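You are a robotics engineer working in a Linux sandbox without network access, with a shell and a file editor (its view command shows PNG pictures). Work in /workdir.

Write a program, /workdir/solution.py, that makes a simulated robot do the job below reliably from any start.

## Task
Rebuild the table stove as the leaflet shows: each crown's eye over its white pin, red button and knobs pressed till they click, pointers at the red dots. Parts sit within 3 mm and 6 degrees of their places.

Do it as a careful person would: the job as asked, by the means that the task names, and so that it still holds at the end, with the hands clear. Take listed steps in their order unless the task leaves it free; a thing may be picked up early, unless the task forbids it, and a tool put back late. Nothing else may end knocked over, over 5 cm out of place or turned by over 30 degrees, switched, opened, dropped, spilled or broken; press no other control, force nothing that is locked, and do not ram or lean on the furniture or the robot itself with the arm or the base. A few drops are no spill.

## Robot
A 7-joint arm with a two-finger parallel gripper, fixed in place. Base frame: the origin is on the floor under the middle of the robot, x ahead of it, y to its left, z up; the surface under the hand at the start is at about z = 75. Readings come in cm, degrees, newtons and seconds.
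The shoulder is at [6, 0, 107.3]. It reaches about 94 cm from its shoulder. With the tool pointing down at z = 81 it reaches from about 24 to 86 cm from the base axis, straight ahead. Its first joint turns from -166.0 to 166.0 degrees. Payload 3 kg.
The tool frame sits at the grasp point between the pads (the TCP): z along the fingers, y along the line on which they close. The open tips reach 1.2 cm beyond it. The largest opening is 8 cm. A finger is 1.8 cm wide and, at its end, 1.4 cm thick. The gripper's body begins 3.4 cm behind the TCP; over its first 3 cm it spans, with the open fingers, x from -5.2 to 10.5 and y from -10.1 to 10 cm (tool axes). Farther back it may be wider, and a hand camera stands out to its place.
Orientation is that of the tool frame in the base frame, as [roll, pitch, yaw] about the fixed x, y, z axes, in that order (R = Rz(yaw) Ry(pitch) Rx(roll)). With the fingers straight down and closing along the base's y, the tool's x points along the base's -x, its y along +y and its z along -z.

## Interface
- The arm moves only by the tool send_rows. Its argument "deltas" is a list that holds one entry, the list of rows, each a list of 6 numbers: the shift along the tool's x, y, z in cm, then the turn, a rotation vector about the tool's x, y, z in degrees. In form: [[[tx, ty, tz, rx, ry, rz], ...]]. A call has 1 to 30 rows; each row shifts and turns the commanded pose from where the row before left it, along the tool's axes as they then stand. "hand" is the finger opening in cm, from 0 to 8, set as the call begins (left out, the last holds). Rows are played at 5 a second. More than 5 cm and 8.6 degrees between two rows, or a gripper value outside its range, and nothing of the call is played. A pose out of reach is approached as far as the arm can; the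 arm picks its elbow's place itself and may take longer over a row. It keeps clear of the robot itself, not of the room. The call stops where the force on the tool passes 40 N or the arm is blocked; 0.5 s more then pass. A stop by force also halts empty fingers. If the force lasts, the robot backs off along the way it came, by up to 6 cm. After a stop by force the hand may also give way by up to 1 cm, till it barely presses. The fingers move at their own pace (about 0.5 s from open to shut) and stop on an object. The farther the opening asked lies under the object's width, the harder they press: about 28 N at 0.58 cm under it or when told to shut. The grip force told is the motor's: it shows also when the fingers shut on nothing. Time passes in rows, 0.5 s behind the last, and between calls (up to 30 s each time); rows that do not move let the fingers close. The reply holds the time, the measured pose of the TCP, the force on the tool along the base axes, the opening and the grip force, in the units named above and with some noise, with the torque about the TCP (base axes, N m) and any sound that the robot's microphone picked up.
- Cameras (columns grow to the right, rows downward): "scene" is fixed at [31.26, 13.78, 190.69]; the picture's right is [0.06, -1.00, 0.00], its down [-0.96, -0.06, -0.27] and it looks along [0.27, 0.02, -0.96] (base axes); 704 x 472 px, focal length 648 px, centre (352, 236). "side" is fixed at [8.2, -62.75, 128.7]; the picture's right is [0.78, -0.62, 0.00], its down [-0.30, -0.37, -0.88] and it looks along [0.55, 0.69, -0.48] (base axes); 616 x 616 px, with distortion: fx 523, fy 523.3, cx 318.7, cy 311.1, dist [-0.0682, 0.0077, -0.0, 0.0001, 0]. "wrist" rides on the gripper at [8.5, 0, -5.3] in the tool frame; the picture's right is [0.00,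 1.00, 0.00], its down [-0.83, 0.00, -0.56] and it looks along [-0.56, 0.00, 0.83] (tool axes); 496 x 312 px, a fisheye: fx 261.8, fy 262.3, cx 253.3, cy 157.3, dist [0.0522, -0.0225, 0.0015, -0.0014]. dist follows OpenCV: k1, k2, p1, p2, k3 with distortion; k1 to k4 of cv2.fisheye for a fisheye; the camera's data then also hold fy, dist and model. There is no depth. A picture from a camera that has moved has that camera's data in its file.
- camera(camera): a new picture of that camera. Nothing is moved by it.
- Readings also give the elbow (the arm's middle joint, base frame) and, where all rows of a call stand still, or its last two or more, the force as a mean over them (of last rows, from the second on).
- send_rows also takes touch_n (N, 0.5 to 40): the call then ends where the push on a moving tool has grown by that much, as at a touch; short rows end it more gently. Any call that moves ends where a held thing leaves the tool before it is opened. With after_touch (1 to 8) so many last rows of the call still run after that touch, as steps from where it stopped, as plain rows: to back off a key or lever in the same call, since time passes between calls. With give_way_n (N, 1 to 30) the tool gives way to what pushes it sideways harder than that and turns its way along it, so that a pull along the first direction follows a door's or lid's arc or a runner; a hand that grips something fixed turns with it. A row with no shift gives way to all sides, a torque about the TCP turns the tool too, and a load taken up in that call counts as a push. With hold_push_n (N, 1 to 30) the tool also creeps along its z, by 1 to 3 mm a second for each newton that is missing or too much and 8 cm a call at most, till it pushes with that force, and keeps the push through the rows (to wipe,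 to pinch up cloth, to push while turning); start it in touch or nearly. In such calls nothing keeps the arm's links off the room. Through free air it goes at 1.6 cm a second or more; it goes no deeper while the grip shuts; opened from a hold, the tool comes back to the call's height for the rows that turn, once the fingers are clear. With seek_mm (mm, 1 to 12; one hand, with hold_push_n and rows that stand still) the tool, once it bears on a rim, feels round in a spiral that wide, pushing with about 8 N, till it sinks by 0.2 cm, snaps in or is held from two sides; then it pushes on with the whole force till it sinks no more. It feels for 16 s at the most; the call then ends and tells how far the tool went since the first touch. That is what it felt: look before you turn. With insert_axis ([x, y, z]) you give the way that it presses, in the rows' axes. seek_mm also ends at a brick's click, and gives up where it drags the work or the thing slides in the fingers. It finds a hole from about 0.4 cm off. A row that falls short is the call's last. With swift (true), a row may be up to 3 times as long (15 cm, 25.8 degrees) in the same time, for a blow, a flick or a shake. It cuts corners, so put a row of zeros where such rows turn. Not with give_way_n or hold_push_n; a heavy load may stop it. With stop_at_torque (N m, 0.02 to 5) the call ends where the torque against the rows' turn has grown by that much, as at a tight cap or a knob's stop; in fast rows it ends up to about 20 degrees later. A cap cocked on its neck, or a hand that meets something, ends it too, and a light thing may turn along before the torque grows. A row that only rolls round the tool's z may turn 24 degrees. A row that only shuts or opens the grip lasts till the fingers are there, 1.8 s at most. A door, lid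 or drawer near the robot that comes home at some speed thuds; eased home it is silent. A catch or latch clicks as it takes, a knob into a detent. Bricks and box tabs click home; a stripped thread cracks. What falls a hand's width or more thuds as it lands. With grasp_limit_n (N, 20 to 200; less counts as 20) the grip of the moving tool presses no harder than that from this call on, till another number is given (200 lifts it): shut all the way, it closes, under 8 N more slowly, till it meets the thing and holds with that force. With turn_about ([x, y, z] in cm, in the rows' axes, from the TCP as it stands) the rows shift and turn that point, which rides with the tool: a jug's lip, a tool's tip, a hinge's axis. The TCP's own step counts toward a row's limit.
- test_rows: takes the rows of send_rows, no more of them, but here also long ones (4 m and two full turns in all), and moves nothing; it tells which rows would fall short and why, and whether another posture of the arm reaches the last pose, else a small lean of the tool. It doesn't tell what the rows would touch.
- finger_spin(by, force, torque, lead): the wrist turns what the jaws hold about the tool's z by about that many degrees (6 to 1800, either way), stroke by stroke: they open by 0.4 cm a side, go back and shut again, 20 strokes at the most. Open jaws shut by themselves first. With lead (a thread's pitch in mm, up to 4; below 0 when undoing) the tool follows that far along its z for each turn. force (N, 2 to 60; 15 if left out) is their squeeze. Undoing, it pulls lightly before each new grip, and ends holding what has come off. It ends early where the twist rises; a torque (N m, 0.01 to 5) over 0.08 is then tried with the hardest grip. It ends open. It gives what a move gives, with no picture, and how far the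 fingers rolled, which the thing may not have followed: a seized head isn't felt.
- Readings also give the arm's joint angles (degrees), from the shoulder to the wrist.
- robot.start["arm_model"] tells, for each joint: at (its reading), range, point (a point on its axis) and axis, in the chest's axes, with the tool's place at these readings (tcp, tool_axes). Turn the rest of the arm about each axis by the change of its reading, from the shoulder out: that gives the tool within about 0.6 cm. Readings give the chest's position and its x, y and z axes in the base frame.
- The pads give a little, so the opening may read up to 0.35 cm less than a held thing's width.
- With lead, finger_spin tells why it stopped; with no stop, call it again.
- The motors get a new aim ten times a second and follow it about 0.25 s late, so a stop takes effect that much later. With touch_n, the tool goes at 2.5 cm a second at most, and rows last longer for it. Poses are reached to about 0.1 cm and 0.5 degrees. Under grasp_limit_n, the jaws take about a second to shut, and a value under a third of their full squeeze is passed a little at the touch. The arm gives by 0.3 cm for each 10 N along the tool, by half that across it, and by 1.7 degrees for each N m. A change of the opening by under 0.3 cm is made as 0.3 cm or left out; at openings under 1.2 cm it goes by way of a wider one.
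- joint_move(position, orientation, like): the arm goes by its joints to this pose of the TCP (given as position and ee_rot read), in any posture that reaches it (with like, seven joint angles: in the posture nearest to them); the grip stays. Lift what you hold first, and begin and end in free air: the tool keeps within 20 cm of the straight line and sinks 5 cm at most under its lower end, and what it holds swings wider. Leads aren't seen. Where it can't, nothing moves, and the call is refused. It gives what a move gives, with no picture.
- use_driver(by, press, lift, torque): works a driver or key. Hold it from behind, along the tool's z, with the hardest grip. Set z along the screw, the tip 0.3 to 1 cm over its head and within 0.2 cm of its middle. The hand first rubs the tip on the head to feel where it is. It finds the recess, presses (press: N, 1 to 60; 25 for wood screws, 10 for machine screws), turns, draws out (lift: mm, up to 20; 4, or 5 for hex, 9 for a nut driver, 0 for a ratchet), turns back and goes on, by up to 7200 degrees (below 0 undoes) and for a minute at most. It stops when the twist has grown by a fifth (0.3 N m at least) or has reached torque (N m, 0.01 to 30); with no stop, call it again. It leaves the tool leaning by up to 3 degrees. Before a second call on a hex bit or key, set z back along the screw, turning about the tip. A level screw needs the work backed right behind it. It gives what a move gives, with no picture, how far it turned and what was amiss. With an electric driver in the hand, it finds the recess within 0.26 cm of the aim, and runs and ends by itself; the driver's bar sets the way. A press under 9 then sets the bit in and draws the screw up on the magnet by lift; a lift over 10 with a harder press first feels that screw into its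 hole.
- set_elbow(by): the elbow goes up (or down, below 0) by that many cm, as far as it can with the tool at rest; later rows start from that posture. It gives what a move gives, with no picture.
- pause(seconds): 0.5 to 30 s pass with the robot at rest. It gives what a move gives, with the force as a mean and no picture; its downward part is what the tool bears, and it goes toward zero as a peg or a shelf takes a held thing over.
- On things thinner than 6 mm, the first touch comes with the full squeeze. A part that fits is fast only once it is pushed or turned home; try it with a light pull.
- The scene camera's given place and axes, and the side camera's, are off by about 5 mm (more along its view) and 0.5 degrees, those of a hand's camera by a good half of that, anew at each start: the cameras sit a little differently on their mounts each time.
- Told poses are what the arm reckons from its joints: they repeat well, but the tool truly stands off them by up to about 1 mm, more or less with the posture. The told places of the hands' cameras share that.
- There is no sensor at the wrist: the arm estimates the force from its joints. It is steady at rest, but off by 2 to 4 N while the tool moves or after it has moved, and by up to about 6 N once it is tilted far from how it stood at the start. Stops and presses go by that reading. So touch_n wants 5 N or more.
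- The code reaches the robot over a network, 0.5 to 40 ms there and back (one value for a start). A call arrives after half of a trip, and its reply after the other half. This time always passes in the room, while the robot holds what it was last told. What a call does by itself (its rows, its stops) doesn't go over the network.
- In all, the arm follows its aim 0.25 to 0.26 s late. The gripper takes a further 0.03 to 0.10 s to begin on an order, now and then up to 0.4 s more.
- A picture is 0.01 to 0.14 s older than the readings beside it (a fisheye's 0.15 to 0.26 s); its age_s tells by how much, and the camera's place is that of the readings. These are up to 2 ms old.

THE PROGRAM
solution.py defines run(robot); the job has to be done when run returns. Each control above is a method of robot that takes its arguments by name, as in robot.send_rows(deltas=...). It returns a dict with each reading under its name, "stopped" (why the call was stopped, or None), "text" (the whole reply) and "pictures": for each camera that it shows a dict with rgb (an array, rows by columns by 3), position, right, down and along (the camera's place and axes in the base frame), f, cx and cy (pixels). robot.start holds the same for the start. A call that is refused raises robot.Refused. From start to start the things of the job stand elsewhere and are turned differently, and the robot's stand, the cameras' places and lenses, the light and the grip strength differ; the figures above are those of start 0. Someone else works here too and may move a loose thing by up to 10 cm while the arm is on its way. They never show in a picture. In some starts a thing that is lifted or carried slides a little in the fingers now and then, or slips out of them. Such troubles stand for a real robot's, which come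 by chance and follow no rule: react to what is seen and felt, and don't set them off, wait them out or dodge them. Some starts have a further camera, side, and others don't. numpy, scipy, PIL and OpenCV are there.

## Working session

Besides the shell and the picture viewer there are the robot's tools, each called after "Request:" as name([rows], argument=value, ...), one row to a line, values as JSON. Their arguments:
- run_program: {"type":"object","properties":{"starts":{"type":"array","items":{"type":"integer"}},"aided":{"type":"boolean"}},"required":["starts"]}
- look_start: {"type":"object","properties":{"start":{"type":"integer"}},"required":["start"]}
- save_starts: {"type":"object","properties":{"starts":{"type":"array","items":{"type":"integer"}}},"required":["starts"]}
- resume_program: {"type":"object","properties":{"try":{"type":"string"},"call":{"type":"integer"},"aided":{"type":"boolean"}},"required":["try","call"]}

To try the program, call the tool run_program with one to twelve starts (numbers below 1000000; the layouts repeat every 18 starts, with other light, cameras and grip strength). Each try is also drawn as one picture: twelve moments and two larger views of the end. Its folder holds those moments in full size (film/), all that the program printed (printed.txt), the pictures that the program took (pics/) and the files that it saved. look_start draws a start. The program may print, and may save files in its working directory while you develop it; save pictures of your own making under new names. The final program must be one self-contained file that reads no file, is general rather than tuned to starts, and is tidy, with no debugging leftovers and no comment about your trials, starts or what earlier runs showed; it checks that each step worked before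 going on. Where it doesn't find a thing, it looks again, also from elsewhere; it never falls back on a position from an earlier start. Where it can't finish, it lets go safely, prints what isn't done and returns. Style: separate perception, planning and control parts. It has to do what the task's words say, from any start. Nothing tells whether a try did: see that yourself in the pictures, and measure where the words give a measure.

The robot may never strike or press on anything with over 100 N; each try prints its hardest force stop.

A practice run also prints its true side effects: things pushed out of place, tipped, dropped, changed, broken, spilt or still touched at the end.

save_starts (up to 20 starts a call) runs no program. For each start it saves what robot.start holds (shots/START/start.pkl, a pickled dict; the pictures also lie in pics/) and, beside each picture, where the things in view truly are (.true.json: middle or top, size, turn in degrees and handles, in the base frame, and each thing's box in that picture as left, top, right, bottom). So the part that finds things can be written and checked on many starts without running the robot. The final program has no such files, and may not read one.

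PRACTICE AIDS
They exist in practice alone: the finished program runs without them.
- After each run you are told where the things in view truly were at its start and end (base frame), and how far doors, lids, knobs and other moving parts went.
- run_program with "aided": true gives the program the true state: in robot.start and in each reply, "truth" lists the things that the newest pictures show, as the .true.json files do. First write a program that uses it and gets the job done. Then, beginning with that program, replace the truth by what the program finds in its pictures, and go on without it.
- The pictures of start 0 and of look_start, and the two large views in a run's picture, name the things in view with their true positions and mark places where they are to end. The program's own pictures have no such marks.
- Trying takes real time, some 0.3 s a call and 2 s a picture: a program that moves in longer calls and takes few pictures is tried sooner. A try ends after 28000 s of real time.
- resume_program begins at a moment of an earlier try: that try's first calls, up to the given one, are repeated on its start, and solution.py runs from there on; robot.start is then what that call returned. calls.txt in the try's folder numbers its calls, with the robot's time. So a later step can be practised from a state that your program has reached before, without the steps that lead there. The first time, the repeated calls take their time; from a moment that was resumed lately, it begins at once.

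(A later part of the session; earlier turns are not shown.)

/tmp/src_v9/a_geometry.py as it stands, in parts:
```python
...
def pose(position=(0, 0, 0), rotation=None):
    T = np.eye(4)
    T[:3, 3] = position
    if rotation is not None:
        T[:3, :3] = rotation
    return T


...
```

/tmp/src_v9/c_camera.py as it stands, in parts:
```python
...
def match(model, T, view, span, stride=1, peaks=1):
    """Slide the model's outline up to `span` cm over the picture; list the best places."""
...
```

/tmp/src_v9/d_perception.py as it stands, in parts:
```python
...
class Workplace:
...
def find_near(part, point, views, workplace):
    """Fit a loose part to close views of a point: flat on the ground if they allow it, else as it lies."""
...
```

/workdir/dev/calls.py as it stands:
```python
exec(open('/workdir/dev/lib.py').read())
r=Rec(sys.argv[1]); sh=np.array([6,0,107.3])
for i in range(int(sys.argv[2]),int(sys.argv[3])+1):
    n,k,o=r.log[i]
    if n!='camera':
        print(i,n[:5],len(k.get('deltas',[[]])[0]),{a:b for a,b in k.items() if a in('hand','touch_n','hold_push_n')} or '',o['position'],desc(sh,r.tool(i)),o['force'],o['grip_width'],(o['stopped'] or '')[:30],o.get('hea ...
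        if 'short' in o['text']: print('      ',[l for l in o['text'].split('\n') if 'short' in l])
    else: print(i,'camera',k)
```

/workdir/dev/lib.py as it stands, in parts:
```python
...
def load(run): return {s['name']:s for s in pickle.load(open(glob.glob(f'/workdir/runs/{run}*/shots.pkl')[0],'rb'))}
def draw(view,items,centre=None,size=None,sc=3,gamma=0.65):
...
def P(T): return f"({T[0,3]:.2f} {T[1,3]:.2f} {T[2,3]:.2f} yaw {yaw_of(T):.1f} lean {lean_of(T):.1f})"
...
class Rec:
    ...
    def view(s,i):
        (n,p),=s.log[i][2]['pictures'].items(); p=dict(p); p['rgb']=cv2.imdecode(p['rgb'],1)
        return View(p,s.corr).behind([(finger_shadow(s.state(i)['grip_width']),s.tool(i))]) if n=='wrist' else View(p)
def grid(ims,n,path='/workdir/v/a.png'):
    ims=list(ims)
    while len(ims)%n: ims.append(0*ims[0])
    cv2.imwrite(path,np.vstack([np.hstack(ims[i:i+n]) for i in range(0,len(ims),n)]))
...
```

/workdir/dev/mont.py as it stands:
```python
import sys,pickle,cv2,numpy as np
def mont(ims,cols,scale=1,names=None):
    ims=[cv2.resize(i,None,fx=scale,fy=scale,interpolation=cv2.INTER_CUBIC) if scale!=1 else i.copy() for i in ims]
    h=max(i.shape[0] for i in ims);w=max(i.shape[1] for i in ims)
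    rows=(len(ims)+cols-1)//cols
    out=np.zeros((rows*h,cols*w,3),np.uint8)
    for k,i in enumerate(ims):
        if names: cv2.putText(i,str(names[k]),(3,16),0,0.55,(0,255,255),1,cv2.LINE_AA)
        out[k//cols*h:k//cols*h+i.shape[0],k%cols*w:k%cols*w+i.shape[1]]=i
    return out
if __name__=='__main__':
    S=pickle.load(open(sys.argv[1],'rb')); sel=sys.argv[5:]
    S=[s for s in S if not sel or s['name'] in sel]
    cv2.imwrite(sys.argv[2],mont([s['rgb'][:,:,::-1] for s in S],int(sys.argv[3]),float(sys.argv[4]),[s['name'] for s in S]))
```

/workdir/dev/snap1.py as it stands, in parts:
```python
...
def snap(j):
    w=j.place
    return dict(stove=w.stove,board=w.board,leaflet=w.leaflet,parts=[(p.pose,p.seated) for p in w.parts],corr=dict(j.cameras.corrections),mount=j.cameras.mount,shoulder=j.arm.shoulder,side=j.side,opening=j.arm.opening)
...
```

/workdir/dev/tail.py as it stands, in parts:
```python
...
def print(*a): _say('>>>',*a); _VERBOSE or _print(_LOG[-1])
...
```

```bash
cd /workdir; ls runs | tail -12; grep -v "  fit in\|  identify\|  refit\|turn in\|is_home" runs/061_start38/log.txt | awk -F'[# ]' '$2>270 && $2<330' | cut -c1-220; python dev/calls.py 061_start38 280 310
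```

```text
057_start25
058_start43
059_start61
060_start79
061_start25
061_start37
061_start38
061_start51
061_start55
061_start56
061_start69
061_start97
#276 t425 examine left pan support at [78.5 51.2 78. ] -> True (78.45 51.22 76.33 yaw 80.0 lean 0.1)
#276 t425 plan_grasp left pan support cost 0.4 [4.70 4.70 4.12 | -7.1 17.1 44.6] head -145 lean 18 reach 68.1 bend 35 roll -180
#288 t446 find_in_hand score 0.81 change [0.08 0.02 -0.10 | 0.3 0.3 -0.4] width 0.67
#294 t460 find_in_hand score 0.76 change [-0.13 -0.01 -0.08 | -1.3 14.6 2.3] width 0.67
#297 t471 >>> The left pan support: the arm fell short of its goal.
#298 t472 plan_set_down (44.10 48.70 75.00 yaw 60.0 lean 0.0) head 103 lean 33 reach 66.9 bend 80 roll -32
#314 t498 examine left pan support at [44.1 48.7 77. ] -> True (43.65 48.81 75.11 yaw 57.0 lean 0.2)
#323 t513 sits_well small lid True 3v [0.02 0.13 0.04 | -1.3 -0.6 0.0] sight 1.00
#323 t513 sits_well large lid False 3v [-0.08 -0.08 0.02 | -1.1 2.0 -0.0] sight 1.00
280 send_ 3  [72.98, 47.4, 84.46] head -145 lean 18 reach 67.5 bend 36 swiv 0 roll -179 [1.6, -1.9, -1.5] 2.09   
281 camera {'camera': 'wrist'}
282 send_ 1  [73.04, 47.42, 82.86] head -145 lean 18 reach 67.7 bend 35 swiv 0 roll -179 [1.5, -1.6, -0.7] 2.09   
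283 send_ 1  [73.03, 47.39, 82.73] head -145 lean 18 reach 67.8 bend 36 swiv 0 roll -180 [1.7, -1.2, -1.2] 2.09   
284 send_ 10 {'touch_n': 7.0} [72.98, 47.36, 80.47] head -145 lean 18 reach 68.0 bend 35 swiv 0 roll -180 [1.9, -1.2, 0.0] 2.09   
285 send_ 4 {'hand': 0.0} [73.01, 47.45, 80.53] head -145 lean 18 reach 68.1 bend 35 swiv 0 roll -180 [1.6, -2.3, 1.4] 0.67   
286 send_ 9 {'touch_n': 12.0} [73.0, 47.38, 84.95] head -145 lean 18 reach 67.6 bend 38 swiv 0 roll -180 [1.1, -1.6, -4.7] 0.67   
287 send_ 3  [72.98, 47.37, 84.94] head -145 lean 18 reach 67.6 bend 37 swiv 0 roll -180 [1.3, -1.6, -4.0] 0.67   
288 camera {'camera': 'wrist'}
289 send_ 1  [72.94, 47.36, 86.86] head -145 lean 18 reach 67.4 bend 39 swiv 0 roll -180 [0.9, -2.0, -4.0] 0.67   
290 send_ 30  [74.49, 24.75, 94.46] head -1 lean 15 reach 66.2 bend 69 swiv 6 roll 11 [0.9, -0.8, -1.1] 0.67   
291 send_ 6  [74.78, 20.17, 93.37] head -44 lean 18 reach 66.9 bend 76 swiv 6 roll 51 [-0.1, 0.1, -3.7] 0.67   
292 send_ 4  [75.25, 19.55, 89.69] head -45 lean 18 reach 66.6 bend 71 swiv 7 roll 50 [8.9, -8.5, 6.0] 0.67   
293 send_ 3  [75.25, 19.55, 89.69] head -45 lean 18 reach 66.6 bend 71 swiv 7 roll 50 [8.7, -8.5, 5.8] 0.67   
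294 camera {'camera': 'wrist'}
295 send_ 3  [74.83, 20.23, 96.15] head -45 lean 18 reach 67.2 bend 78 swiv 6 roll 52 [0.2, 0.1, -4.7] 0.67   
296 send_ 29  [65.38, 29.59, 93.49] head 133 lean 33 reach 56.5 bend 51 swiv 24 roll -72 [3.6, -3.1, -0.7] 0.65   
297 send_ 4  [64.84, 30.35, 89.66] head 133 lean 33 reach 56.4 bend 49 swiv 27 roll -68 [-6.0, 5.9, 8.5] 0.67   
298 send_ 3  [65.24, 29.53, 91.62] head 133 lean 33 reach 56.3 bend 50 swiv 26 roll -70 [2.0, -2.6, -2.2] 0.67   
299 send_ 1  [65.3, 29.63, 93.38] head 133 lean 33 reach 56.4 bend 51 swiv 24 roll -71 [3.0, -1.8, -1.4] 0.65   
300 send_ 18  [42.26, 55.1, 86.67] head 103 lean 33 reach 66.3 bend 85 swiv 12 roll -34 [1.1, -1.9, -0.5] 0.67   
301 send_ 4  [42.33, 55.25, 82.35] head 103 lean 33 reach 66.7 bend 82 swiv 13 roll -32 [1.6, -0.5, 1.6] 0.67   
302 send_ 3  [42.33, 55.23, 82.35] head 103 lean 33 reach 66.6 bend 82 swiv 13 roll -32 [1.6, -0.5, 1.1] 0.67   
303 send_ 16 {'touch_n': 6.0} [42.3, 55.23, 79.09] head 103 lean 33 reach 66.9 bend 80 swiv 14 roll -32 [1.5, -1.5, 2.7] 0.67   
304 send_ 4 {'hand': 1.58} [42.31, 55.22, 78.99] head 103 lean 33 reach 66.9 bend 79 swiv 14 roll -32 [2.1, -1.5, 0.8] 1.58   
305 send_ 5  [42.35, 55.16, 84.46] head 103 lean 33 reach 66.5 bend 83 swiv 12 roll -33 [2.3, -2.6, -1.3] 1.58   
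306 send_ 4 {'hand': 2.58} [42.35, 55.16, 84.47] head 103 lean 33 reach 66.5 bend 83 swiv 12 roll -33 [2.3, -2.5, -1.3] 2.59   
307 send_ 4  [42.38, 55.16, 88.54] head 103 lean 33 reach 66.5 bend 86 swiv 11 roll -34 [2.4, -1.4, -0.4] 2.59   
308 send_ 4 {'hand': 8.0} [42.34, 55.16, 88.47] head 103 lean 33 reach 66.5 bend 86 swiv 11 roll -34 [2.7, -1.4, -0.4] 7.99   
309 send_ 5  [45.11, 44.69, 92.22] head 105 lean 0 reach 50.8 bend 44 swiv 0 roll -56 [1.0, -0.8, -1.6] 7.99   
310 send_ 3  [45.15, 44.69, 92.25] head 105 lean 0 reach 50.9 bend 44 swiv 0 roll -56 [0.8, -0.7, -1.2] 7.99   
```

```bash
cd /workdir; cat src/b_models.py; cat dev/tail.py
```

```text
# ============================================================================
# Models: the stove, its parts, the things around it and the hand
# ============================================================================
# The stove's frame lies in the middle of its top, y towards the burners.  A
# part's frame lies in the middle of its foot, y towards its eye or pointer.

TABLE_LEVEL = 75.0
STOVE_HALF, STOVE_HEIGHT = np.array([18.0, 12.0]), 5.55
BOARD_HALF, BOARD_HEIGHT = np.array([43.0, 16.5]), 1.2
LARGE_BURNER, SMALL_BURNER = shift(-8.8, 3.3), shift(8.8, 3.3)
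KNOB_SPINDLES, BUTTON_SPINDLE = (shift(-8.8, -8.4), shift(8.8, -8.4)), shift(0, -8.4)
QUARTERS = [turn("z", angle) for angle in (45, 135, 225, 315)]


def burner(frame, cup, bore, pin):
    cup_profile = [(bore, 0.4), (cup, 0.4), (cup, 1.4), (bore, 1.4)]
    return [disc(3.9, 0, 0.4, frame=frame, tone=-1),
            Lathe(cup_profile, frame, trust=0.6, creases=(2, 3)),
            disc(0.22, 0.4, 2.0, frame=frame @ shift(y=pin), trust=0.6),
            *(tube(0.475, 0.8, 0, 0.7, frame=frame @ q @ shift(7), tone=-1) for q in QUARTERS)]


def spindle(frame, height):
    return Lathe([(0, 0), (0.3, 0), (0.3, height - 0.1), (0.2, height), (0, height)], frame, tone=-1)


def dial(frame):
    dots = ((90, 2.75, 0.46), (150, 2.55, 0.27), (185, 2.55, 0.2), (220, 2.55, 0.155))
    return [spindle(frame, 1.4),
            *(disc(r, 0, 0.02, frame=frame @ turn("z", a) @ shift(d), tone=-1) for a, d, r in dots)]


def slab(half, low, high, **look):
    return Box((*-half, low), (*half, high), **look)


FITTINGS = Model([*burner(LARGE_BURNER, 2.2, 1.6, 3.3), *burner(SMALL_BURNER, 1.8, 1.21, 2.6),
                  *dial(KNOB_SPINDLES[0]), *dial(KNOB_SPINDLES[1]), spindle(BUTTON_SPINDLE, 1.0)])
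STOVE_BODY = Model([slab(STOVE_HALF, -STOVE_HEIGHT, 0), Box((10.3, 12, -4), (11.7, 13.8, -1.6), trust=0)])
STOVE_SKETCH = Model([*FITTINGS.solids, slab(STOVE_HALF, -0.4, -0.1)])
BOARD = Model([slab(BOARD_HALF, -BOARD_HEIGHT, 0)])
TABLE = Model([Box((-200, -200, 0), (200, 200, TABLE_LEVEL))])
TABLE_MIDDLE = Model([Box((-58, -37, -20), (58, 37, -BOARD_HEIGHT))])  # in the board's frame
TABLE_EDGE = Model([Box((-12, 0, -0.02), (12, 0.02, 0))])
LEAFLET = Model([Box((-21, 0, -0.2), (21, 31, 0), turn("x", 62))])


def ring_solids():
    profile = [(4.07, 0), (5.15, 0), (5.965, 1.55), (5.71, 1.55), (4.93, 0.25), (4.07, 0.25)]
    return [Lathe(profile, creases=(2, 3, 4, 5))]


def crown_solids(radius, spigot, hole, eye):
    profile = [(0, 0), (spigot, 0), (spigot, 0.9), (radius, 0.9), (radius, 1.3), (radius - 0.025, 2.1),
               (hole, 2.1), (hole, 1.3), (0, 1.3)]
    return [Lathe(profile, creases=(6,)), tube(0.34, 0.66, 0.88, 1.3, frame=shift(y=eye), trust=2.0)]


def lid_solids(radius, spigot):
    profile = [(0, 0), (spigot, 0), (spigot, 0.7), (radius, 0.7), (radius, 1.39), (radius - 0.5, 1.48), (0, 1.5)]
    return [Lathe(profile)]


def support_solids():
    posts = [disc(0.345, 0, 4.62, frame=q @ shift(7.02), tone=-1) for q in QUARTERS]
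    arms = [Box((3.65, -0.23, 3.95), (7, 0.23, 4.56), q, tone=-1) for q in QUARTERS]
    return [tube(6.75, 7.25, 1.7, 2.34, tone=-1), *posts, *arms]


def knob_solids():
    return [disc(1.8, 0, 0.8, tone=-1),
            Box((-0.6, -1.7, 0.8), (0.6, 1.7, 1.5), tone=-1, trust=0.3),
            Box((-0.55, -1.68, 1.5), (0.55, 1.68, 2.5), tone=-1),
            Box((-0.18, 0.3, 2.53), (0.18, 1.55, 2.55), tone=1, trust=3.0)]


def button_solids():
    profile = [(0.38, 0), (0.895, 0), (0.895, 1.62), (0.7, 1.8), (0, 1.8), (0, 1.0), (0.3, 1.0), (0.3, 0.1)]
    return [Lathe(profile, creases=(0,))]


def is_neutral(r, g, b):
    return np.abs(r - b) < 0.2 * (r + b) + 6


def is_brass(r, g, b):
    return (g - b > 0.36 * (g + b)) & (r - g < 0.27 * (r + g)) & (r > g)


def is_red(r, g, b):
    return r - g > 0.29 * (r + g)


class Kind:
    """A kind of part: a round core, marks that show its turn, and after how many degrees these repeat."""

    def __init__(self, name, solids, hue, period=0):
        self.name, self.hue, self.period = name, hue, period
        self.model, self.core = Model(solids), Model(solids[:1])
        self.marks = Model(solids[1:]) if period else None
        self.cloud = self.model.skin(0.35)
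        self.middle = self.core.centres[0]
        self.radius = np.hypot(*self.core.skin(1).T[:2]).max()
        self.wide = self.radius > 5


RING = Kind("drip ring", ring_solids(), is_neutral)
LARGE_CROWN = Kind("large crown", crown_solids(2.8, 1.47, 1.25, 3.3), is_brass, 360)
SMALL_CROWN = Kind("small crown", crown_solids(2.1, 1.07, 0.86, 2.6), is_brass, 360)
LARGE_LID = Kind("large lid", lid_solids(2.79, 1.15), is_neutral)
SMALL_LID = Kind("small lid", lid_solids(2.09, 0.77), is_neutral)
SUPPORT = Kind("pan support", support_solids(), is_neutral, 90)
KNOB = Kind("knob", knob_solids(), is_neutral, 360)
BUTTON = Kind("red button", button_solids(), is_red)

LEAFLET_STEPS = [
    ("left drip ring", RING, LARGE_BURNER), ("right drip ring", RING, SMALL_BURNER),
    ("large crown", LARGE_CROWN, LARGE_BURNER @ shift(z=0.45)),
    ("small crown", SMALL_CROWN, SMALL_BURNER @ shift(z=0.45)),
    ("large lid", LARGE_LID, LARGE_BURNER @ shift(z=1.78)),
    ("small lid", SMALL_LID, SMALL_BURNER @ shift(z=1.78)),
    ("left pan support", SUPPORT, LARGE_BURNER), ("right pan support", SUPPORT, SMALL_BURNER),
    ("left knob", KNOB, KNOB_SPINDLES[0]), ("right knob", KNOB, KNOB_SPINDLES[1]),
    ("red button", BUTTON, BUTTON_SPINDLE)]


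@functools.cache
def fingers(opening):
    sides = [(s * opening / 2, s) for s in (-1, 1)]
    return Model([*(Box((-0.9, y, -0.6), (0.9, y + 1.4 * s, 1.2)) for y, s in sides),
                  *(Box((-1.05, y + 0.8 * s, -3.4), (1.05, y + 2.65 * s, -0.6)) for y, s in sides)])


def finger_shadow(opening):
    """The fingers with a margin, for masking them out of pictures."""
    sides = [(s * opening / 2, s) for s in (-1, 1)]
    return Model([*(Box((-1.0, y - 0.1 * s, -1.2), (1.0, y + 1.55 * s, 1.3)) for y, s in sides),
                  *(Box((-1.2, y + 0.3 * s, -4.0), (1.2, y + 2.9 * s, -0.8)) for y, s in sides)])


PALM = Model([Box((-2.05, -10.2, -6.5), (2.05, 10.2, -3.4)),
              Box((-2.5, -10.3, -13.5), (2.5, 10.3, -6.5)),
              Box((-5.2, -1.5, -8.3), (-2.5, 1.5, -4.6)),
              Box((-1.4, -1.4, -2.7), (1.4, 1.4, 0.2), shift(8.6, 0, -5.45) @ turn("y", -34.3)),
              Box((2.5, -0.6, -9.8), (9, 0.6, -6.5)),
              Box((-3.7, -9.5, -14.5), (3.7, 0, -10.3)),
              disc(4.7, -30, -10.3)])
# ---- development only ----
import pickle, time, sys, traceback
def _P(T): return None if T is None else f"({T[0,3]:.2f} {T[1,3]:.2f} {T[2,3]:.2f} yaw {yaw_of(T):.1f} lean {lean_of(T):.1f})"
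def _U(T): u=untwist(T); return f"[{u[0]:.2f} {u[1]:.2f} {u[2]:.2f} | {np.degrees(u[3]):.1f} {np.degrees(u[4]):.1f} {np.degrees(u[5]):.1f}]"
class _Rec:
    def __init__(s,r): s.r=r; s.start=r.start; s.Refused=r.Refused; s.log=[('start',None,r.start)]; s.last=r.start
    def __getattr__(s,n):
        def call(**k):
            out=getattr(s.r,n)(**k); s.log.append((n,k,out))
            if n!='camera':
                s.last=out
                if out.get('stopped') or out.get('heard') or 'short' in out.get('text',''): _say('   !',str(out.get('stopped'))[:60],out.get('heard'),out['position'],out['force'],out['grip_width'], 'SHORT' if 'short' in out['text'] else '')
            return out
        return call
_R=[None]; _LOG=[]
def _say(*a):
    line=f"#{len(_R[0].log)-1} t{_R[0].last['clock']:.0f} "+' '.join(map(str,a)); _LOG.append(line)
    if _VERBOSE: _print(line)
_VERBOSE=False; _print=print
def print(*a): _say('>>>',*a); _VERBOSE or _print(_LOG[-1])
def _wrap(owner,name,fmt):
    f=getattr(owner,name) if owner else globals()[name]
    def g(*a,**k):
        r=f(*a,**k)
        try: _say(name,fmt(r,*a))
        except Exception as e: _say(name,'fmt',repr(e))
        return r
    if owner: setattr(owner,name,g)
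    else: globals()[name]=g
def _desc(T):
    p=Posture(np.array([6,0,107.3]),T); l,h=lean_and_heading(T); return f"head {h:.0f} lean {np.degrees(np.linalg.norm(l)):.0f} reach {p.reach:.1f} bend {p.bend:.0f} roll {p.roll:.0f}"
_wrap(None,'calibrate',lambda r,v,s:f"{len(v)} views stove {_P(r[0])} corr {_U(r[1])} rates {[round(float(rate(FITTINGS,r[0],[x])),2) for x in v]}")
_wrap(Workplace,'take_stock',lambda r,w,*a:'; '.join(f"{p.name} {_P(p.pose)}" for p in w.parts if not p.seated))
_wrap(Job,'examine',lambda r,j,p,pt:f"{p.name} at {np.round(pt,1)} -> {r} {_P(p.pose)}")
_wrap(None,'find_in_hand',lambda r,k,tool,hold,v:f"score {r.score:.2f} change {_U(inverse(hold)@inverse(r.pose)@tool)} width {_R[0].last['grip_width']}")
_wrap(None,'plan_grasp',lambda r,room,p,*a:f"{p.name} "+(f"cost {r.grasp.cost:.1f} {_U(r.grasp.take@DOWN)} {_desc(r.source@r.grasp.take)}" if r else 'NONE'))
_wrap(None,'plan_set_down',lambda r,room,k,g,s:f"{_P(r)} {_desc(r@g.hold)}")
_wrap(Workplace,'candidates',lambda r,w,p,v:f"{p.name} {[np.round(x,1).tolist() for x in r]}")
_wrap(Job,'insert',lambda r,j,p:f"{p.name} {r} left {_U(inverse(j.over_seat(p,0))@j.arm.pose)} {_desc(j.arm.pose)} j7 {j.arm.roll}")
_wrap(Job,'sits_well',lambda r,j,p,v,l:f"{p.name} {r} {len(v)}v {_U(inverse(j.place.stove@p.seat)@p.pose)} sight {share_in_sight(p.kind.model,p.pose,[x.behind(j.place.bodies(p)) for x in v]):.2f}")
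_wrap(Arm,'draw_in',lambda r,a,b:f"{b:.0f} {a.state['joint angles']}")
_wrap(Job,'advance',lambda r,j,p:f"==== {p.name} {p.seated}")
_wrap(Job,'inspect',lambda r,j:f"==== {[p.name for p in j.place.parts if not p.seated]}")
_wrap(None,'find_stove',lambda r,*a:f"{r.score:.2f} {_P(r.pose)}")
_fit0=fit; _id0=identify; _ft0=fit_turn
def fit(*a,**k):
    r=_fit0(*a,**k); c=sys._getframe(1).f_code.co_name
    if c in('find_near','track_stove','track_board','survey'): _say('  fit in',c,f"score {r.score:.2f} change {_U(inverse(a[1]@(a[4] if len(a)>4 else np.eye(4)))@r.pose@(a[4] if len(a)>4 else np.eye(4)))}")
    return r
def fit_turn(*a,**k):
    r=_ft0(*a,**k); c=sys._getframe(1).f_code.co_name
    if c in('refit','sits_well') and a[0].marks: _say('  turn in',c,f"score {r.score:.2f} marks {marks_seen(a[0],r.pose,a[2]):.2f} change {_U(inverse(a[1])@r.pose)}")
    return r
_rf0=refit
def refit(*a,**k):
    r=_rf0(*a,**k)
    if sys._getframe(1).f_code.co_name=='approach': _say('  refit',f"score {r.score:.2f} marks {marks_seen(a[0],r.pose,a[2]):.2f} change {_U(inverse(a[1])@r.pose)}")
    return r
def identify(*a,**k):
    r=_id0(*a,**k)
    if sys._getframe(1).f_code.co_name=='find_near': _say('  identify',f"{len(a[2])} views score {r.score:.2f} marks {marks_seen(a[0],r.pose,a[2]):.2f} {_P(r.pose)}")
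    return r
_SNAP={}
def _snap(j):
    w=j.place
    return dict(stove=w.stove,board=w.board,leaflet=w.leaflet,parts=[(p.pose,p.seated) for p in w.parts],corr=dict(j.cameras.corrections),mount=j.cameras.mount,shoulder=j.arm.shoulder,side=j.side,opening=j.arm.opening)
_adv0=Job.advance
def _adv(j,p):
    _SNAP[len(_R[0].log)-1]=_snap(j); return _adv0(j,p)
Job.advance=_adv
_wrap(Job,'is_home',lambda r,j,p:f"{p.name} {r}")
_wrap(Job,'look_at_cloth',lambda r,j,p:f"{np.round(r.mean(0),1)} area {len(r)/4:.0f} home {j.tangle and np.round(j.tangle.home,1)}")
_wrap(None,'plan_pinch',lambda r,*a:f"{_P(r)} {_desc(r)}")
_wrap(None,'plan_cloth_release',lambda r,*a:r is not None and f"{_P(r)} {_desc(r)}")
_wrap(None,'rake_stroke',lambda r,*a:f"{_P(r[0])} -> {_P(r[-1])}")
_wrap(None,'plan_pull',lambda r,*a:f"{len(r)} {_P(r[0])} {_desc(r[0])} -> {_P(r[-1])} {_desc(r[-1])}")
_wrap(None,'find_table_edge',lambda r,v,g:f"{r.score:.2f} {_P(r.pose)} {_U(inverse(g)@r.pose)}")
_wrap(None,'swing_to_trail',lambda r,*a:f'{r:.0f}')
_wrap(Arm,'pinch_up',lambda r,a:f'{a.state["position"]} {a.state["force"]} width {a.width}')
_wrap(None,'find_snag',lambda r,s,c:f'{np.round(r-s,1)}')
_tug0=Arm.tug
def _tug(a,*poses):
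    n=len(_R[0].log); _tug0(a,*poses)
    _say('   tug',a.width,' '.join(f"{o['position'][0]:.1f}:{-o['force'][0]:.0f}"+('!' if o['stopped'] else '') for _,_,o in _R[0].log[n-1:]))
Arm.tug=_tug
_run=run
def run(robot):
    _R[0]=_Rec(robot); t0=time.process_time()
    try: _run(_R[0])
    except Exception: _print(traceback.format_exc())
    finally:
        _say('cpu',round(time.process_time()-t0))
        open('log.txt','w').write('\n'.join(_LOG)+'\n')
        for n,k,o in _R[0].log:
            for p in o.get('pictures',{}).values(): p['rgb']=cv2.imencode('.png',np.asarray(p['rgb'],np.uint8))[1]
        pickle.dump(_R[0].log,open('rec.pkl','wb')); pickle.dump(_SNAP,open('snap.pkl','wb'))
```

```bash
cd /workdir; python - <<'P'
import glob,re
for f in sorted(glob.glob('runs/0[3-9]*/log.txt')):
    cur=None; out=[]
    for l in open(f):
        m=re.match(r'#(\d+) t\d+ plan_grasp (.*?) cost',l)
        if m: cur=m.group(2)
        m=re.match(r'#(\d+) t\d+ find_in_hand score (\S+) change \[(.*?)\|(.*?)\]',l)
        if m and cur and ('support' in cur or 'ring' in cur):
            a=[float(x) for x in m.group(4).split()]
            if max(abs(x) for x in a)>5: out.append(f"#{m.group(1)} {cur[-12:]} {a}")
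        if 'slipped' in l: out.append(l.strip()[:70])
    if out: print(f.split('/')[1], ' ; '.join(out))
P
```

```text
042_start2 #309  pan support [1.7, 10.7, -2.2]
045_start15 #61  pan support [-0.3, 17.1, -3.6]
046_start2 #31  pan support [0.2, 17.7, -3.7] ; #65  pan support [-1.0, -19.5, 2.7]
047_start15 #60  pan support [-0.2, 20.8, -3.7] ; #95  pan support [-0.1, -19.4, 0.5]
048_start15 #60  pan support [-0.3, 17.9, -3.8] ; #94  pan support [0.5, -18.9, -0.9]
052_start7 #32  pan support [-1.5, 6.2, 2.1]
053_start20 #280  pan support [0.3, 5.1, -1.0]
053_start25 #297  pan support [1.5, 7.8, -0.8] ; #500  pan support [0.2, 8.8, -3.7] ; #505  pan support [10.1, -3.0, -2.3]
053_start33 #367  pan support [1.3, -15.0, -2.0]
054_start21 #313  pan support [-0.1, 5.3, 4.0]
054_start23 #293  pan support [0.3, 11.1, -3.4] ; #298  pan support [0.0, 8.7, 0.4]
054_start24 #152 t241 >>> The small crown: it slipped out of the fingers.
054_start25 #512  pan support [0.4, 18.3, 3.4]
054_start26 #44 t97 >>> The left drip ring: it slipped out of the fingers.
061_start25 #501  pan support [-0.7, 6.6, 0.7] ; #626  pan support [0.2, 8.4, -3.8] ; #631  pan support [-1.9, 13.3, 7.6]
061_start38 #294  pan support [-1.3, 14.6, 2.3]
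061_start55 #43 ft drip ring [-0.5, 3.1, 6.1] ; #80 ht drip ring [0.1, 2.4, -6.4] ; #499 t862 >>> Letting go: it slipped out of the fingers.
```

```bash
cd /workdir; grep -v "  fit in\|  identify\|  refit\|turn in\|is_home" runs/061_start38/log.txt | awk -F'[# ]' '$2>=323' | cut -c1-200 | head -90; ls runs/061_start38 runs/061_start38/film
```

```text
#323 t513 sits_well small lid True 3v [0.02 0.13 0.04 | -1.3 -0.6 0.0] sight 1.00
#323 t513 sits_well large lid False 3v [-0.08 -0.08 0.02 | -1.1 2.0 -0.0] sight 1.00
#332 t524 sits_well large lid False 3v [-0.08 -0.08 0.02 | -1.1 2.0 -0.0] sight 1.00
#332 t524 sits_well small crown True 3v [0.05 0.01 0.30 | -1.3 0.3 -0.7] sight 0.59
#332 t524 sits_well large crown False 3v [-0.10 0.09 -0.18 | 1.2 0.0 0.5] sight 0.55
#341 t536 sits_well large crown False 3v [-0.10 0.09 -0.18 | 1.2 0.0 0.5] sight 0.56
#341 t536 sits_well right drip ring True 3v [0.09 -0.02 -0.12 | -0.2 0.5 -0.0] sight 0.84
#341 t536 sits_well left drip ring True 3v [-0.15 -0.09 -0.10 | -0.0 -0.2 -0.0] sight 0.77
#341 t536 inspect ==== ['large crown', 'large lid', 'left pan support', 'right pan support', 'left knob', 'right knob', 'red button']
#341 t536 advance ==== left pan support False
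#347 t544 examine large crown at [70.1 24.9 83.1] -> False (70.16 24.92 82.00 yaw -89.5 lean 1.2)
#349 t554 take_stock large crown (68.25 29.19 81.73 yaw 80.1 lean 0.0); large lid (81.67 -21.33 76.20 yaw -0.0 lean 0.0); left pan support (43.62 48.87 74.89 yaw 56.9 lean 0.8); right pan support (83.
#349 t554 candidates large crown [[68.2, 29.2, 82.8]]
#355 t574 examine large crown at [68.2 29.2 82.8] -> False (68.25 29.19 81.73 yaw 80.1 lean 0.0)
#357 t583 take_stock large crown (68.25 29.20 81.73 yaw 80.1 lean 0.0); large lid (79.61 -23.72 76.20 yaw 0.0 lean 0.1); left pan support (43.62 48.87 74.89 yaw 56.9 lean 0.8); right pan support (83.9
#357 t583 candidates large crown [[68.2, 29.2, 82.8]]
#360 t598 candidates large crown [[69.3, 32.4, 82.8]]
#366 t607 examine large crown at [69.3 32.4 82.8] -> True (68.37 28.27 85.81 yaw -108.6 lean 154.0)
#366 t607 plan_grasp large crown NONE
#366 t607 plan_grasp large crown cost 19.4 [0.46 0.38 1.44 | -110.1 -40.1 -99.2] head 116 lean 58 reach 63.5 bend 76 roll -46
#376 t625 plan_set_down (41.96 28.28 76.97 yaw -15.0 lean 60.0) head -155 lean 36 reach 50.1 bend 65 roll -174
#380 t638    ! stopped in row 16: the force on the tool changed by as much  None [41.17, 27.88, 78.33] [0.4, -0.1, -1.8] 5.52 
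#382 t641 advance ==== large crown False
#390 t651 draw_in 38 [40.3, -29.1, 2.5, 140.4, 1.5, 68.7, -154.5]
#393 t655 examine large crown at [42.  28.3 76. ] -> False (42.03 28.28 75.00 yaw -14.9 lean 0.0)
#395 t660 take_stock large crown None; large lid (43.57 29.25 75.00 yaw -0.0 lean 0.0); left pan support (43.62 48.87 74.89 yaw 56.9 lean 0.8); right pan support (83.91 -24.60 75.09 yaw 14.3 lean 6.5)
#395 t660 candidates large crown []
#397 t677 take_stock large crown None; large lid (43.57 29.25 75.00 yaw -0.0 lean 0.0); left pan support (43.62 48.87 74.89 yaw 56.9 lean 0.8); right pan support (83.91 -24.60 75.10 yaw 14.3 lean 6.5)
#397 t677 candidates large crown []
#400 t694 candidates large crown []
#403 t700 candidates large crown []
#406 t706 candidates large crown []
#409 t711 candidates large crown []
#412 t718 candidates large crown []
#415 t725 candidates large crown [[43.6, 28.3, 76.0]]
#421 t735 examine large crown at [43.6 28.3 76. ] -> False None
#424 t744 candidates large crown []
#427 t752 candidates large crown []
#430 t760 candidates large crown []
#433 t768 candidates large crown [[93.5, -18.4, 76.0]]
#442 t779 examine large crown at [ 93.5 -18.4  76. ] -> False None
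#446 t790 candidates large crown []
#450 t801 candidates large crown []
#451 t806 draw_in -54 [-55.3, -26.6, -5.2, 138.2, -2.5, 68.4, -59.4]
#457 t816 examine large crown at [70.1 24.8 83.2] -> False None
#457 t816 >>> The large crown: it is not to be seen.
#459 t824 draw_in 20 [21.3, -31.3, 1.3, 142.0, 0.9, 68.9, -79.4]
#461 t829 take_stock large crown None; large lid (43.57 29.25 75.00 yaw -0.0 lean 0.0); left pan support (43.62 48.87 74.88 yaw 56.9 lean 0.8); right pan support (83.93 -24.63 75.03 yaw 14.3 lean 6.4)
#461 t829 candidates large crown []
#463 t844 take_stock large crown None; large lid (43.57 29.25 75.00 yaw -0.0 lean 0.0); left pan support (43.62 48.87 74.89 yaw 56.9 lean 0.8); right pan support (83.91 -24.60 75.10 yaw 14.3 lean 6.5)
#463 t844 candidates large crown []
#466 t858 candidates large crown []
#469 t863 candidates large crown []
#472 t869 candidates large crown []
#475 t874 candidates large crown []
#478 t881 candidates large crown []
#481 t888 candidates large crown []
#484 t895 candidates large crown []
#487 t903 candidates large crown []
#488 t907 draw_in -33 [-32.9, -29.9, -4.1, 141.0, -2.3, 68.8, -56.5]
#491 t915 candidates large crown []
#494 t923 candidates large crown [[93.4, -18.4, 76.0]]
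#503 t934 examine large crown at [ 93.4 -18.4  76. ] -> False None
#507 t945 candidates large crown []
#508 t949 draw_in 69 [73.0, -24.2, 2.8, 136.3, 1.3, 67.6, 75.4]
#512 t957 candidates large crown []
#513 t962 draw_in -55 [-54.7, -26.6, -5.9, 138.2, -2.8, 68.4, -46.6]
#519 t972 examine large crown at [70.1 24.8 83.2] -> False None
#519 t972 >>> The large crown: it is not to be seen.
#521 t981 draw_in 20 [21.1, -31.1, 1.6, 142.0, 0.8, 69.1, -80.1]
#523 t983 take_stock large crown None; large lid (43.57 29.25 75.00 yaw -0.0 lean 0.0); left pan support (43.62 48.87 74.90 yaw 56.9 lean 0.8); right pan support (83.93 -24.62 75.04 yaw 14.3 lean 6.4)
#523 t983 candidates large crown []
#525 t999 take_stock large crown None; large lid (43.57 29.25 75.00 yaw -0.0 lean 0.0); left pan support (43.62 48.87 74.89 yaw 56.9 lean 0.8); right pan support (83.91 -24.60 75.08 yaw 14.3 lean 6.5)
#525 t999 candidates large crown []
#528 t1016 candidates large crown []
#531 t1021 candidates large crown []
#534 t1027 candidates large crown []
#537 t1032 candidates large crown []
#540 t1039 candidates large crown []
#541 t1044 draw_in 56 [56.4, -26.4, 5.9, 138.0, 2.6, 68.2, 49.6]
#544 t1050 candidates large crown [[43.6, 28.2, 76.1]]
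#545 t1055 draw_in -13 [-12.0, -31.4, -2.3, 142.1, -1.5, 69.4, -99.0]
#551 t1063 examine large crown at [43.6 28.2 76.1] -> False None
#554 t1071 candidates large crown []
#557 t1079 candidates large crown []
#560 t1087 candidates large crown []
#563 t1095 candidates large crown [[93.5, -18.4, 76.0]]
#572 t1106 examine large crown at [ 93.5 -18.4  76. ] -> False None
#576 t1117 candidates large crown []
#579 t1127 candidates large crown []
runs/061_start38:
calls.txt
film
film.png
log.txt
pics
printed.txt
rec.pkl
snap.pkl
solution.py

runs/061_start38/film:
00_0s.png
01_48s.png
02_127s.png
03_201s.png
04_310s.png
05_483s.png
06_661s.png
07_800s.png
08_943s.png
09_1116s.png
10_1306s.png
11_1471s.png
```

```bash
cd /workdir; cat dev/lib.py; python dev/calls.py 061_start38 414 422
```

```text
import glob,pickle,sys,os,time
sys.path.insert(0,'/workdir/dev')
from mont import mont
for f in sorted(glob.glob('/workdir/src/*.py')): exec(compile(open(f).read(),f,'exec'))
def load(run): return {s['name']:s for s in pickle.load(open(glob.glob(f'/workdir/runs/{run}*/shots.pkl')[0],'rb'))}
def draw(view,items,centre=None,size=None,sc=3,gamma=0.65):
    im=(255*(view.rgb[:,:,::-1]/255.)**gamma).astype(np.uint8)
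    o=np.zeros(2)
    if centre is not None:
        c=view.project(np.array(centre,float)); o=np.round(c-size/2)
        im=cv2.warpAffine(im,np.float32([[1,0,-o[0]],[0,1,-o[1]]]),(size,size))
    im=cv2.resize(im,None,fx=sc,fy=sc,interpolation=cv2.INTER_CUBIC)
    for m,T in items:
        ol=Outline(m,T,view,3.0)
        if not len(ol.points): continue
        ol.search(T,2.0); ms=ol.misses(T)
        for p,me,d in zip(ol.pixels(T),ol.merit,ms):
            col=(0,255,0) if me>0.4 and abs(d)<0.7 else (0,0,255)
            q=((p-o+0.5)*sc-0.5)*8
            cv2.circle(im,(int(q[0]),int(q[1])),6,col,-1,cv2.LINE_AA,3)
    return im
def rect(view,T,half,res):
    hx,hy=(half,half) if np.isscalar(half) else half
    X,Y=np.meshgrid(np.arange(-hx,hx,res),np.arange(hy,-hy,-res))
    return np.clip(sample(view.rgb,view.project(carry(T,np.stack([X,Y,0*X],-1))))[:,:,::-1],0,255).astype(np.uint8)
import json
def st(i): return pickle.load(open(f'/workdir/shots/{i}/start.pkl','rb'))
def truth(i):
    d={}
    for f in glob.glob(f'/workdir/shots/{i}/pics/*.true.json'):
        for t in json.load(open(f))['things']: d[(t['name'],tuple(t['centre']))]=t
    return list(d.values())
def tool_of(p): return pose(p['tcp'],Rotation.from_euler('xyz',p['ee_rot'],degrees=True).as_matrix())
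def P(T): return f"({T[0,3]:.2f} {T[1,3]:.2f} {T[2,3]:.2f} yaw {yaw_of(T):.1f} lean {lean_of(T):.1f})"
def U(T): u=untwist(T); return f"[{u[0]:.2f} {u[1]:.2f} {u[2]:.2f} | {np.degrees(u[3]):.1f} {np.degrees(u[4]):.1f} {np.degrees(u[5]):.1f}]"
def place_of(i):
    d=pickle.load(open('/workdir/dev/places.pkl','rb'))[i]; w=Workplace(); w.stove,w.board,w.leaflet=d['stove'],d['board'],d['leaflet']
    for p,T in zip(w.parts,d['parts']): p.pose=T
    return w
def desc(sh,T):
    p=Posture(sh,T); l,h=lean_and_heading(T); return f"head {h:.0f} lean {np.degrees(np.linalg.norm(l)):.0f} reach {p.reach:.1f} bend {p.bend:.0f} swiv {p.swivel:.0f} roll {p.roll:.0f}"
import re
class Rec:
    def __init__(s,run):
        s.dir=glob.glob(f'/workdir/runs/{run}*')[0]; s.log=pickle.load(open(s.dir+'/rec.pkl','rb')); s.txt=open(s.dir+'/log.txt').read()
        m=re.findall(r'corr \[(.*?)\]',s.txt); u=np.array(m[-1].replace('|','').split(),float) if m else np.zeros(6); s.corr=twist(np.r_[u[:3],np.radians(u[3:])])
    def state(s,i):
        while 'position' not in s.log[i][2]: i-=1
        return s.log[i][2]
    def tool(s,i): r=s.state(i); return pose(r['position'],Rotation.from_euler('xyz',r['ee_rot'],degrees=True).as_matrix())
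    def pics(s,a,b): return [i for i in range(a,min(b+1,len(s.log))) if s.log[i][0]=='camera']
    def view(s,i):
        (n,p),=s.log[i][2]['pictures'].items(); p=dict(p); p['rgb']=cv2.imdecode(p['rgb'],1)
        return View(p,s.corr).behind([(finger_shadow(s.state(i)['grip_width']),s.tool(i))]) if n=='wrist' else View(p)
def grid(ims,n,path='/workdir/v/a.png'):
    ims=list(ims)
    while len(ims)%n: ims.append(0*ims[0])
    cv2.imwrite(path,np.vstack([np.hstack(ims[i:i+n]) for i in range(0,len(ims),n)]))
class Replay:
    class Refused(Exception): pass
    class End(Exception): pass
    def __init__(s,run,upto=10**9):
        s.rec=Rec(run); s.i=0; s.upto=upto; s.start=s._dec(s.rec.log[0][2])
    def _dec(s,o):
        o=dict(o)
        if 'pictures' in o: o['pictures']={n:{**p,'rgb':cv2.imdecode(p['rgb'],1)} for n,p in o['pictures'].items()}
        return o
    def __getattr__(s,n):
        def call(**k):
            s.i+=1
            if s.i>s.upto or s.rec.log[s.i][0]!=n: raise Replay.End(f'{s.i} {n}')
            return s._dec(s.rec.log[s.i][2])
        return call
414 send_ 3  [45.95, -8.98, 102.75] head 120 lean 0 reach 35.9 bend 53 swiv 0 roll -132 [-0.2, 0.4, -0.5] 7.99   
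415 camera {'camera': 'wrist'}
416 send_ 11  [44.48, 26.88, 87.75] head 120 lean 0 reach 38.2 bend 30 swiv 0 roll -85 [1.4, -0.4, -1.3] 7.99   
417 send_ 3  [44.47, 26.87, 87.79] head 120 lean 0 reach 38.2 bend 30 swiv 0 roll -85 [1.4, -0.2, -1.4] 7.99   
418 camera {'camera': 'wrist'}
419 send_ 12  [45.14, 29.14, 87.79] head -150 lean 0 reach 40.1 bend 31 swiv 0 roll -173 [1.6, -1.1, -0.8] 7.99   
420 send_ 3  [45.12, 29.11, 87.78] head -150 lean 0 reach 40.1 bend 31 swiv 0 roll -173 [1.7, -1.1, -1.0] 7.99   
421 camera {'camera': 'wrist'}
422 send_ 17  [61.84, 47.83, 102.81] head 75 lean 0 reach 66.6 bend 72 swiv 0 roll -35 [1.0, -0.5, 0.3] 7.99   
```

```bash
cd /workdir; export OMP_NUM_THREADS=1 OPENBLAS_NUM_THREADS=1; cat > dev/t90.py <<'P'
exec(open('dev/lib.py').read())
r=Rec('061_start38'); snap=pickle.load(open(r.dir+'/snap.pkl','rb')); s=snap[max(k for k in snap if k<416)]
w=Workplace(); w.stove,w.board,w.leaflet=s['stove'],s['board'],s['leaflet']
for p,(T,se) in zip(w.parts,s['parts']): p.pose,p.seated=T,se
views=[r.view(418),r.view(421)]
lid=w.parts[4]; lid.pose=pose((43.57,29.25,75))
f=find_near(lid,lid.middle,views,w); print(f.score,P(f.pose))
cr=w.parts[2]; cr.pose=None
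g=find_near(cr,np.array([43.6,28.3,76]),views,w); print(g.score,P(g.pose))
grid([draw(v,[(lid.kind.model,f.pose)],(43.6,28.3,76),200) for v in views],2)
P
python dev/t90.py
```

```text
0.7732381659063162 (43.55 29.18 76.34 yaw 72.9 lean 1.0)
0.04905715645735048 (43.58 29.19 75.68 yaw 1.9 lean 5.4)
```

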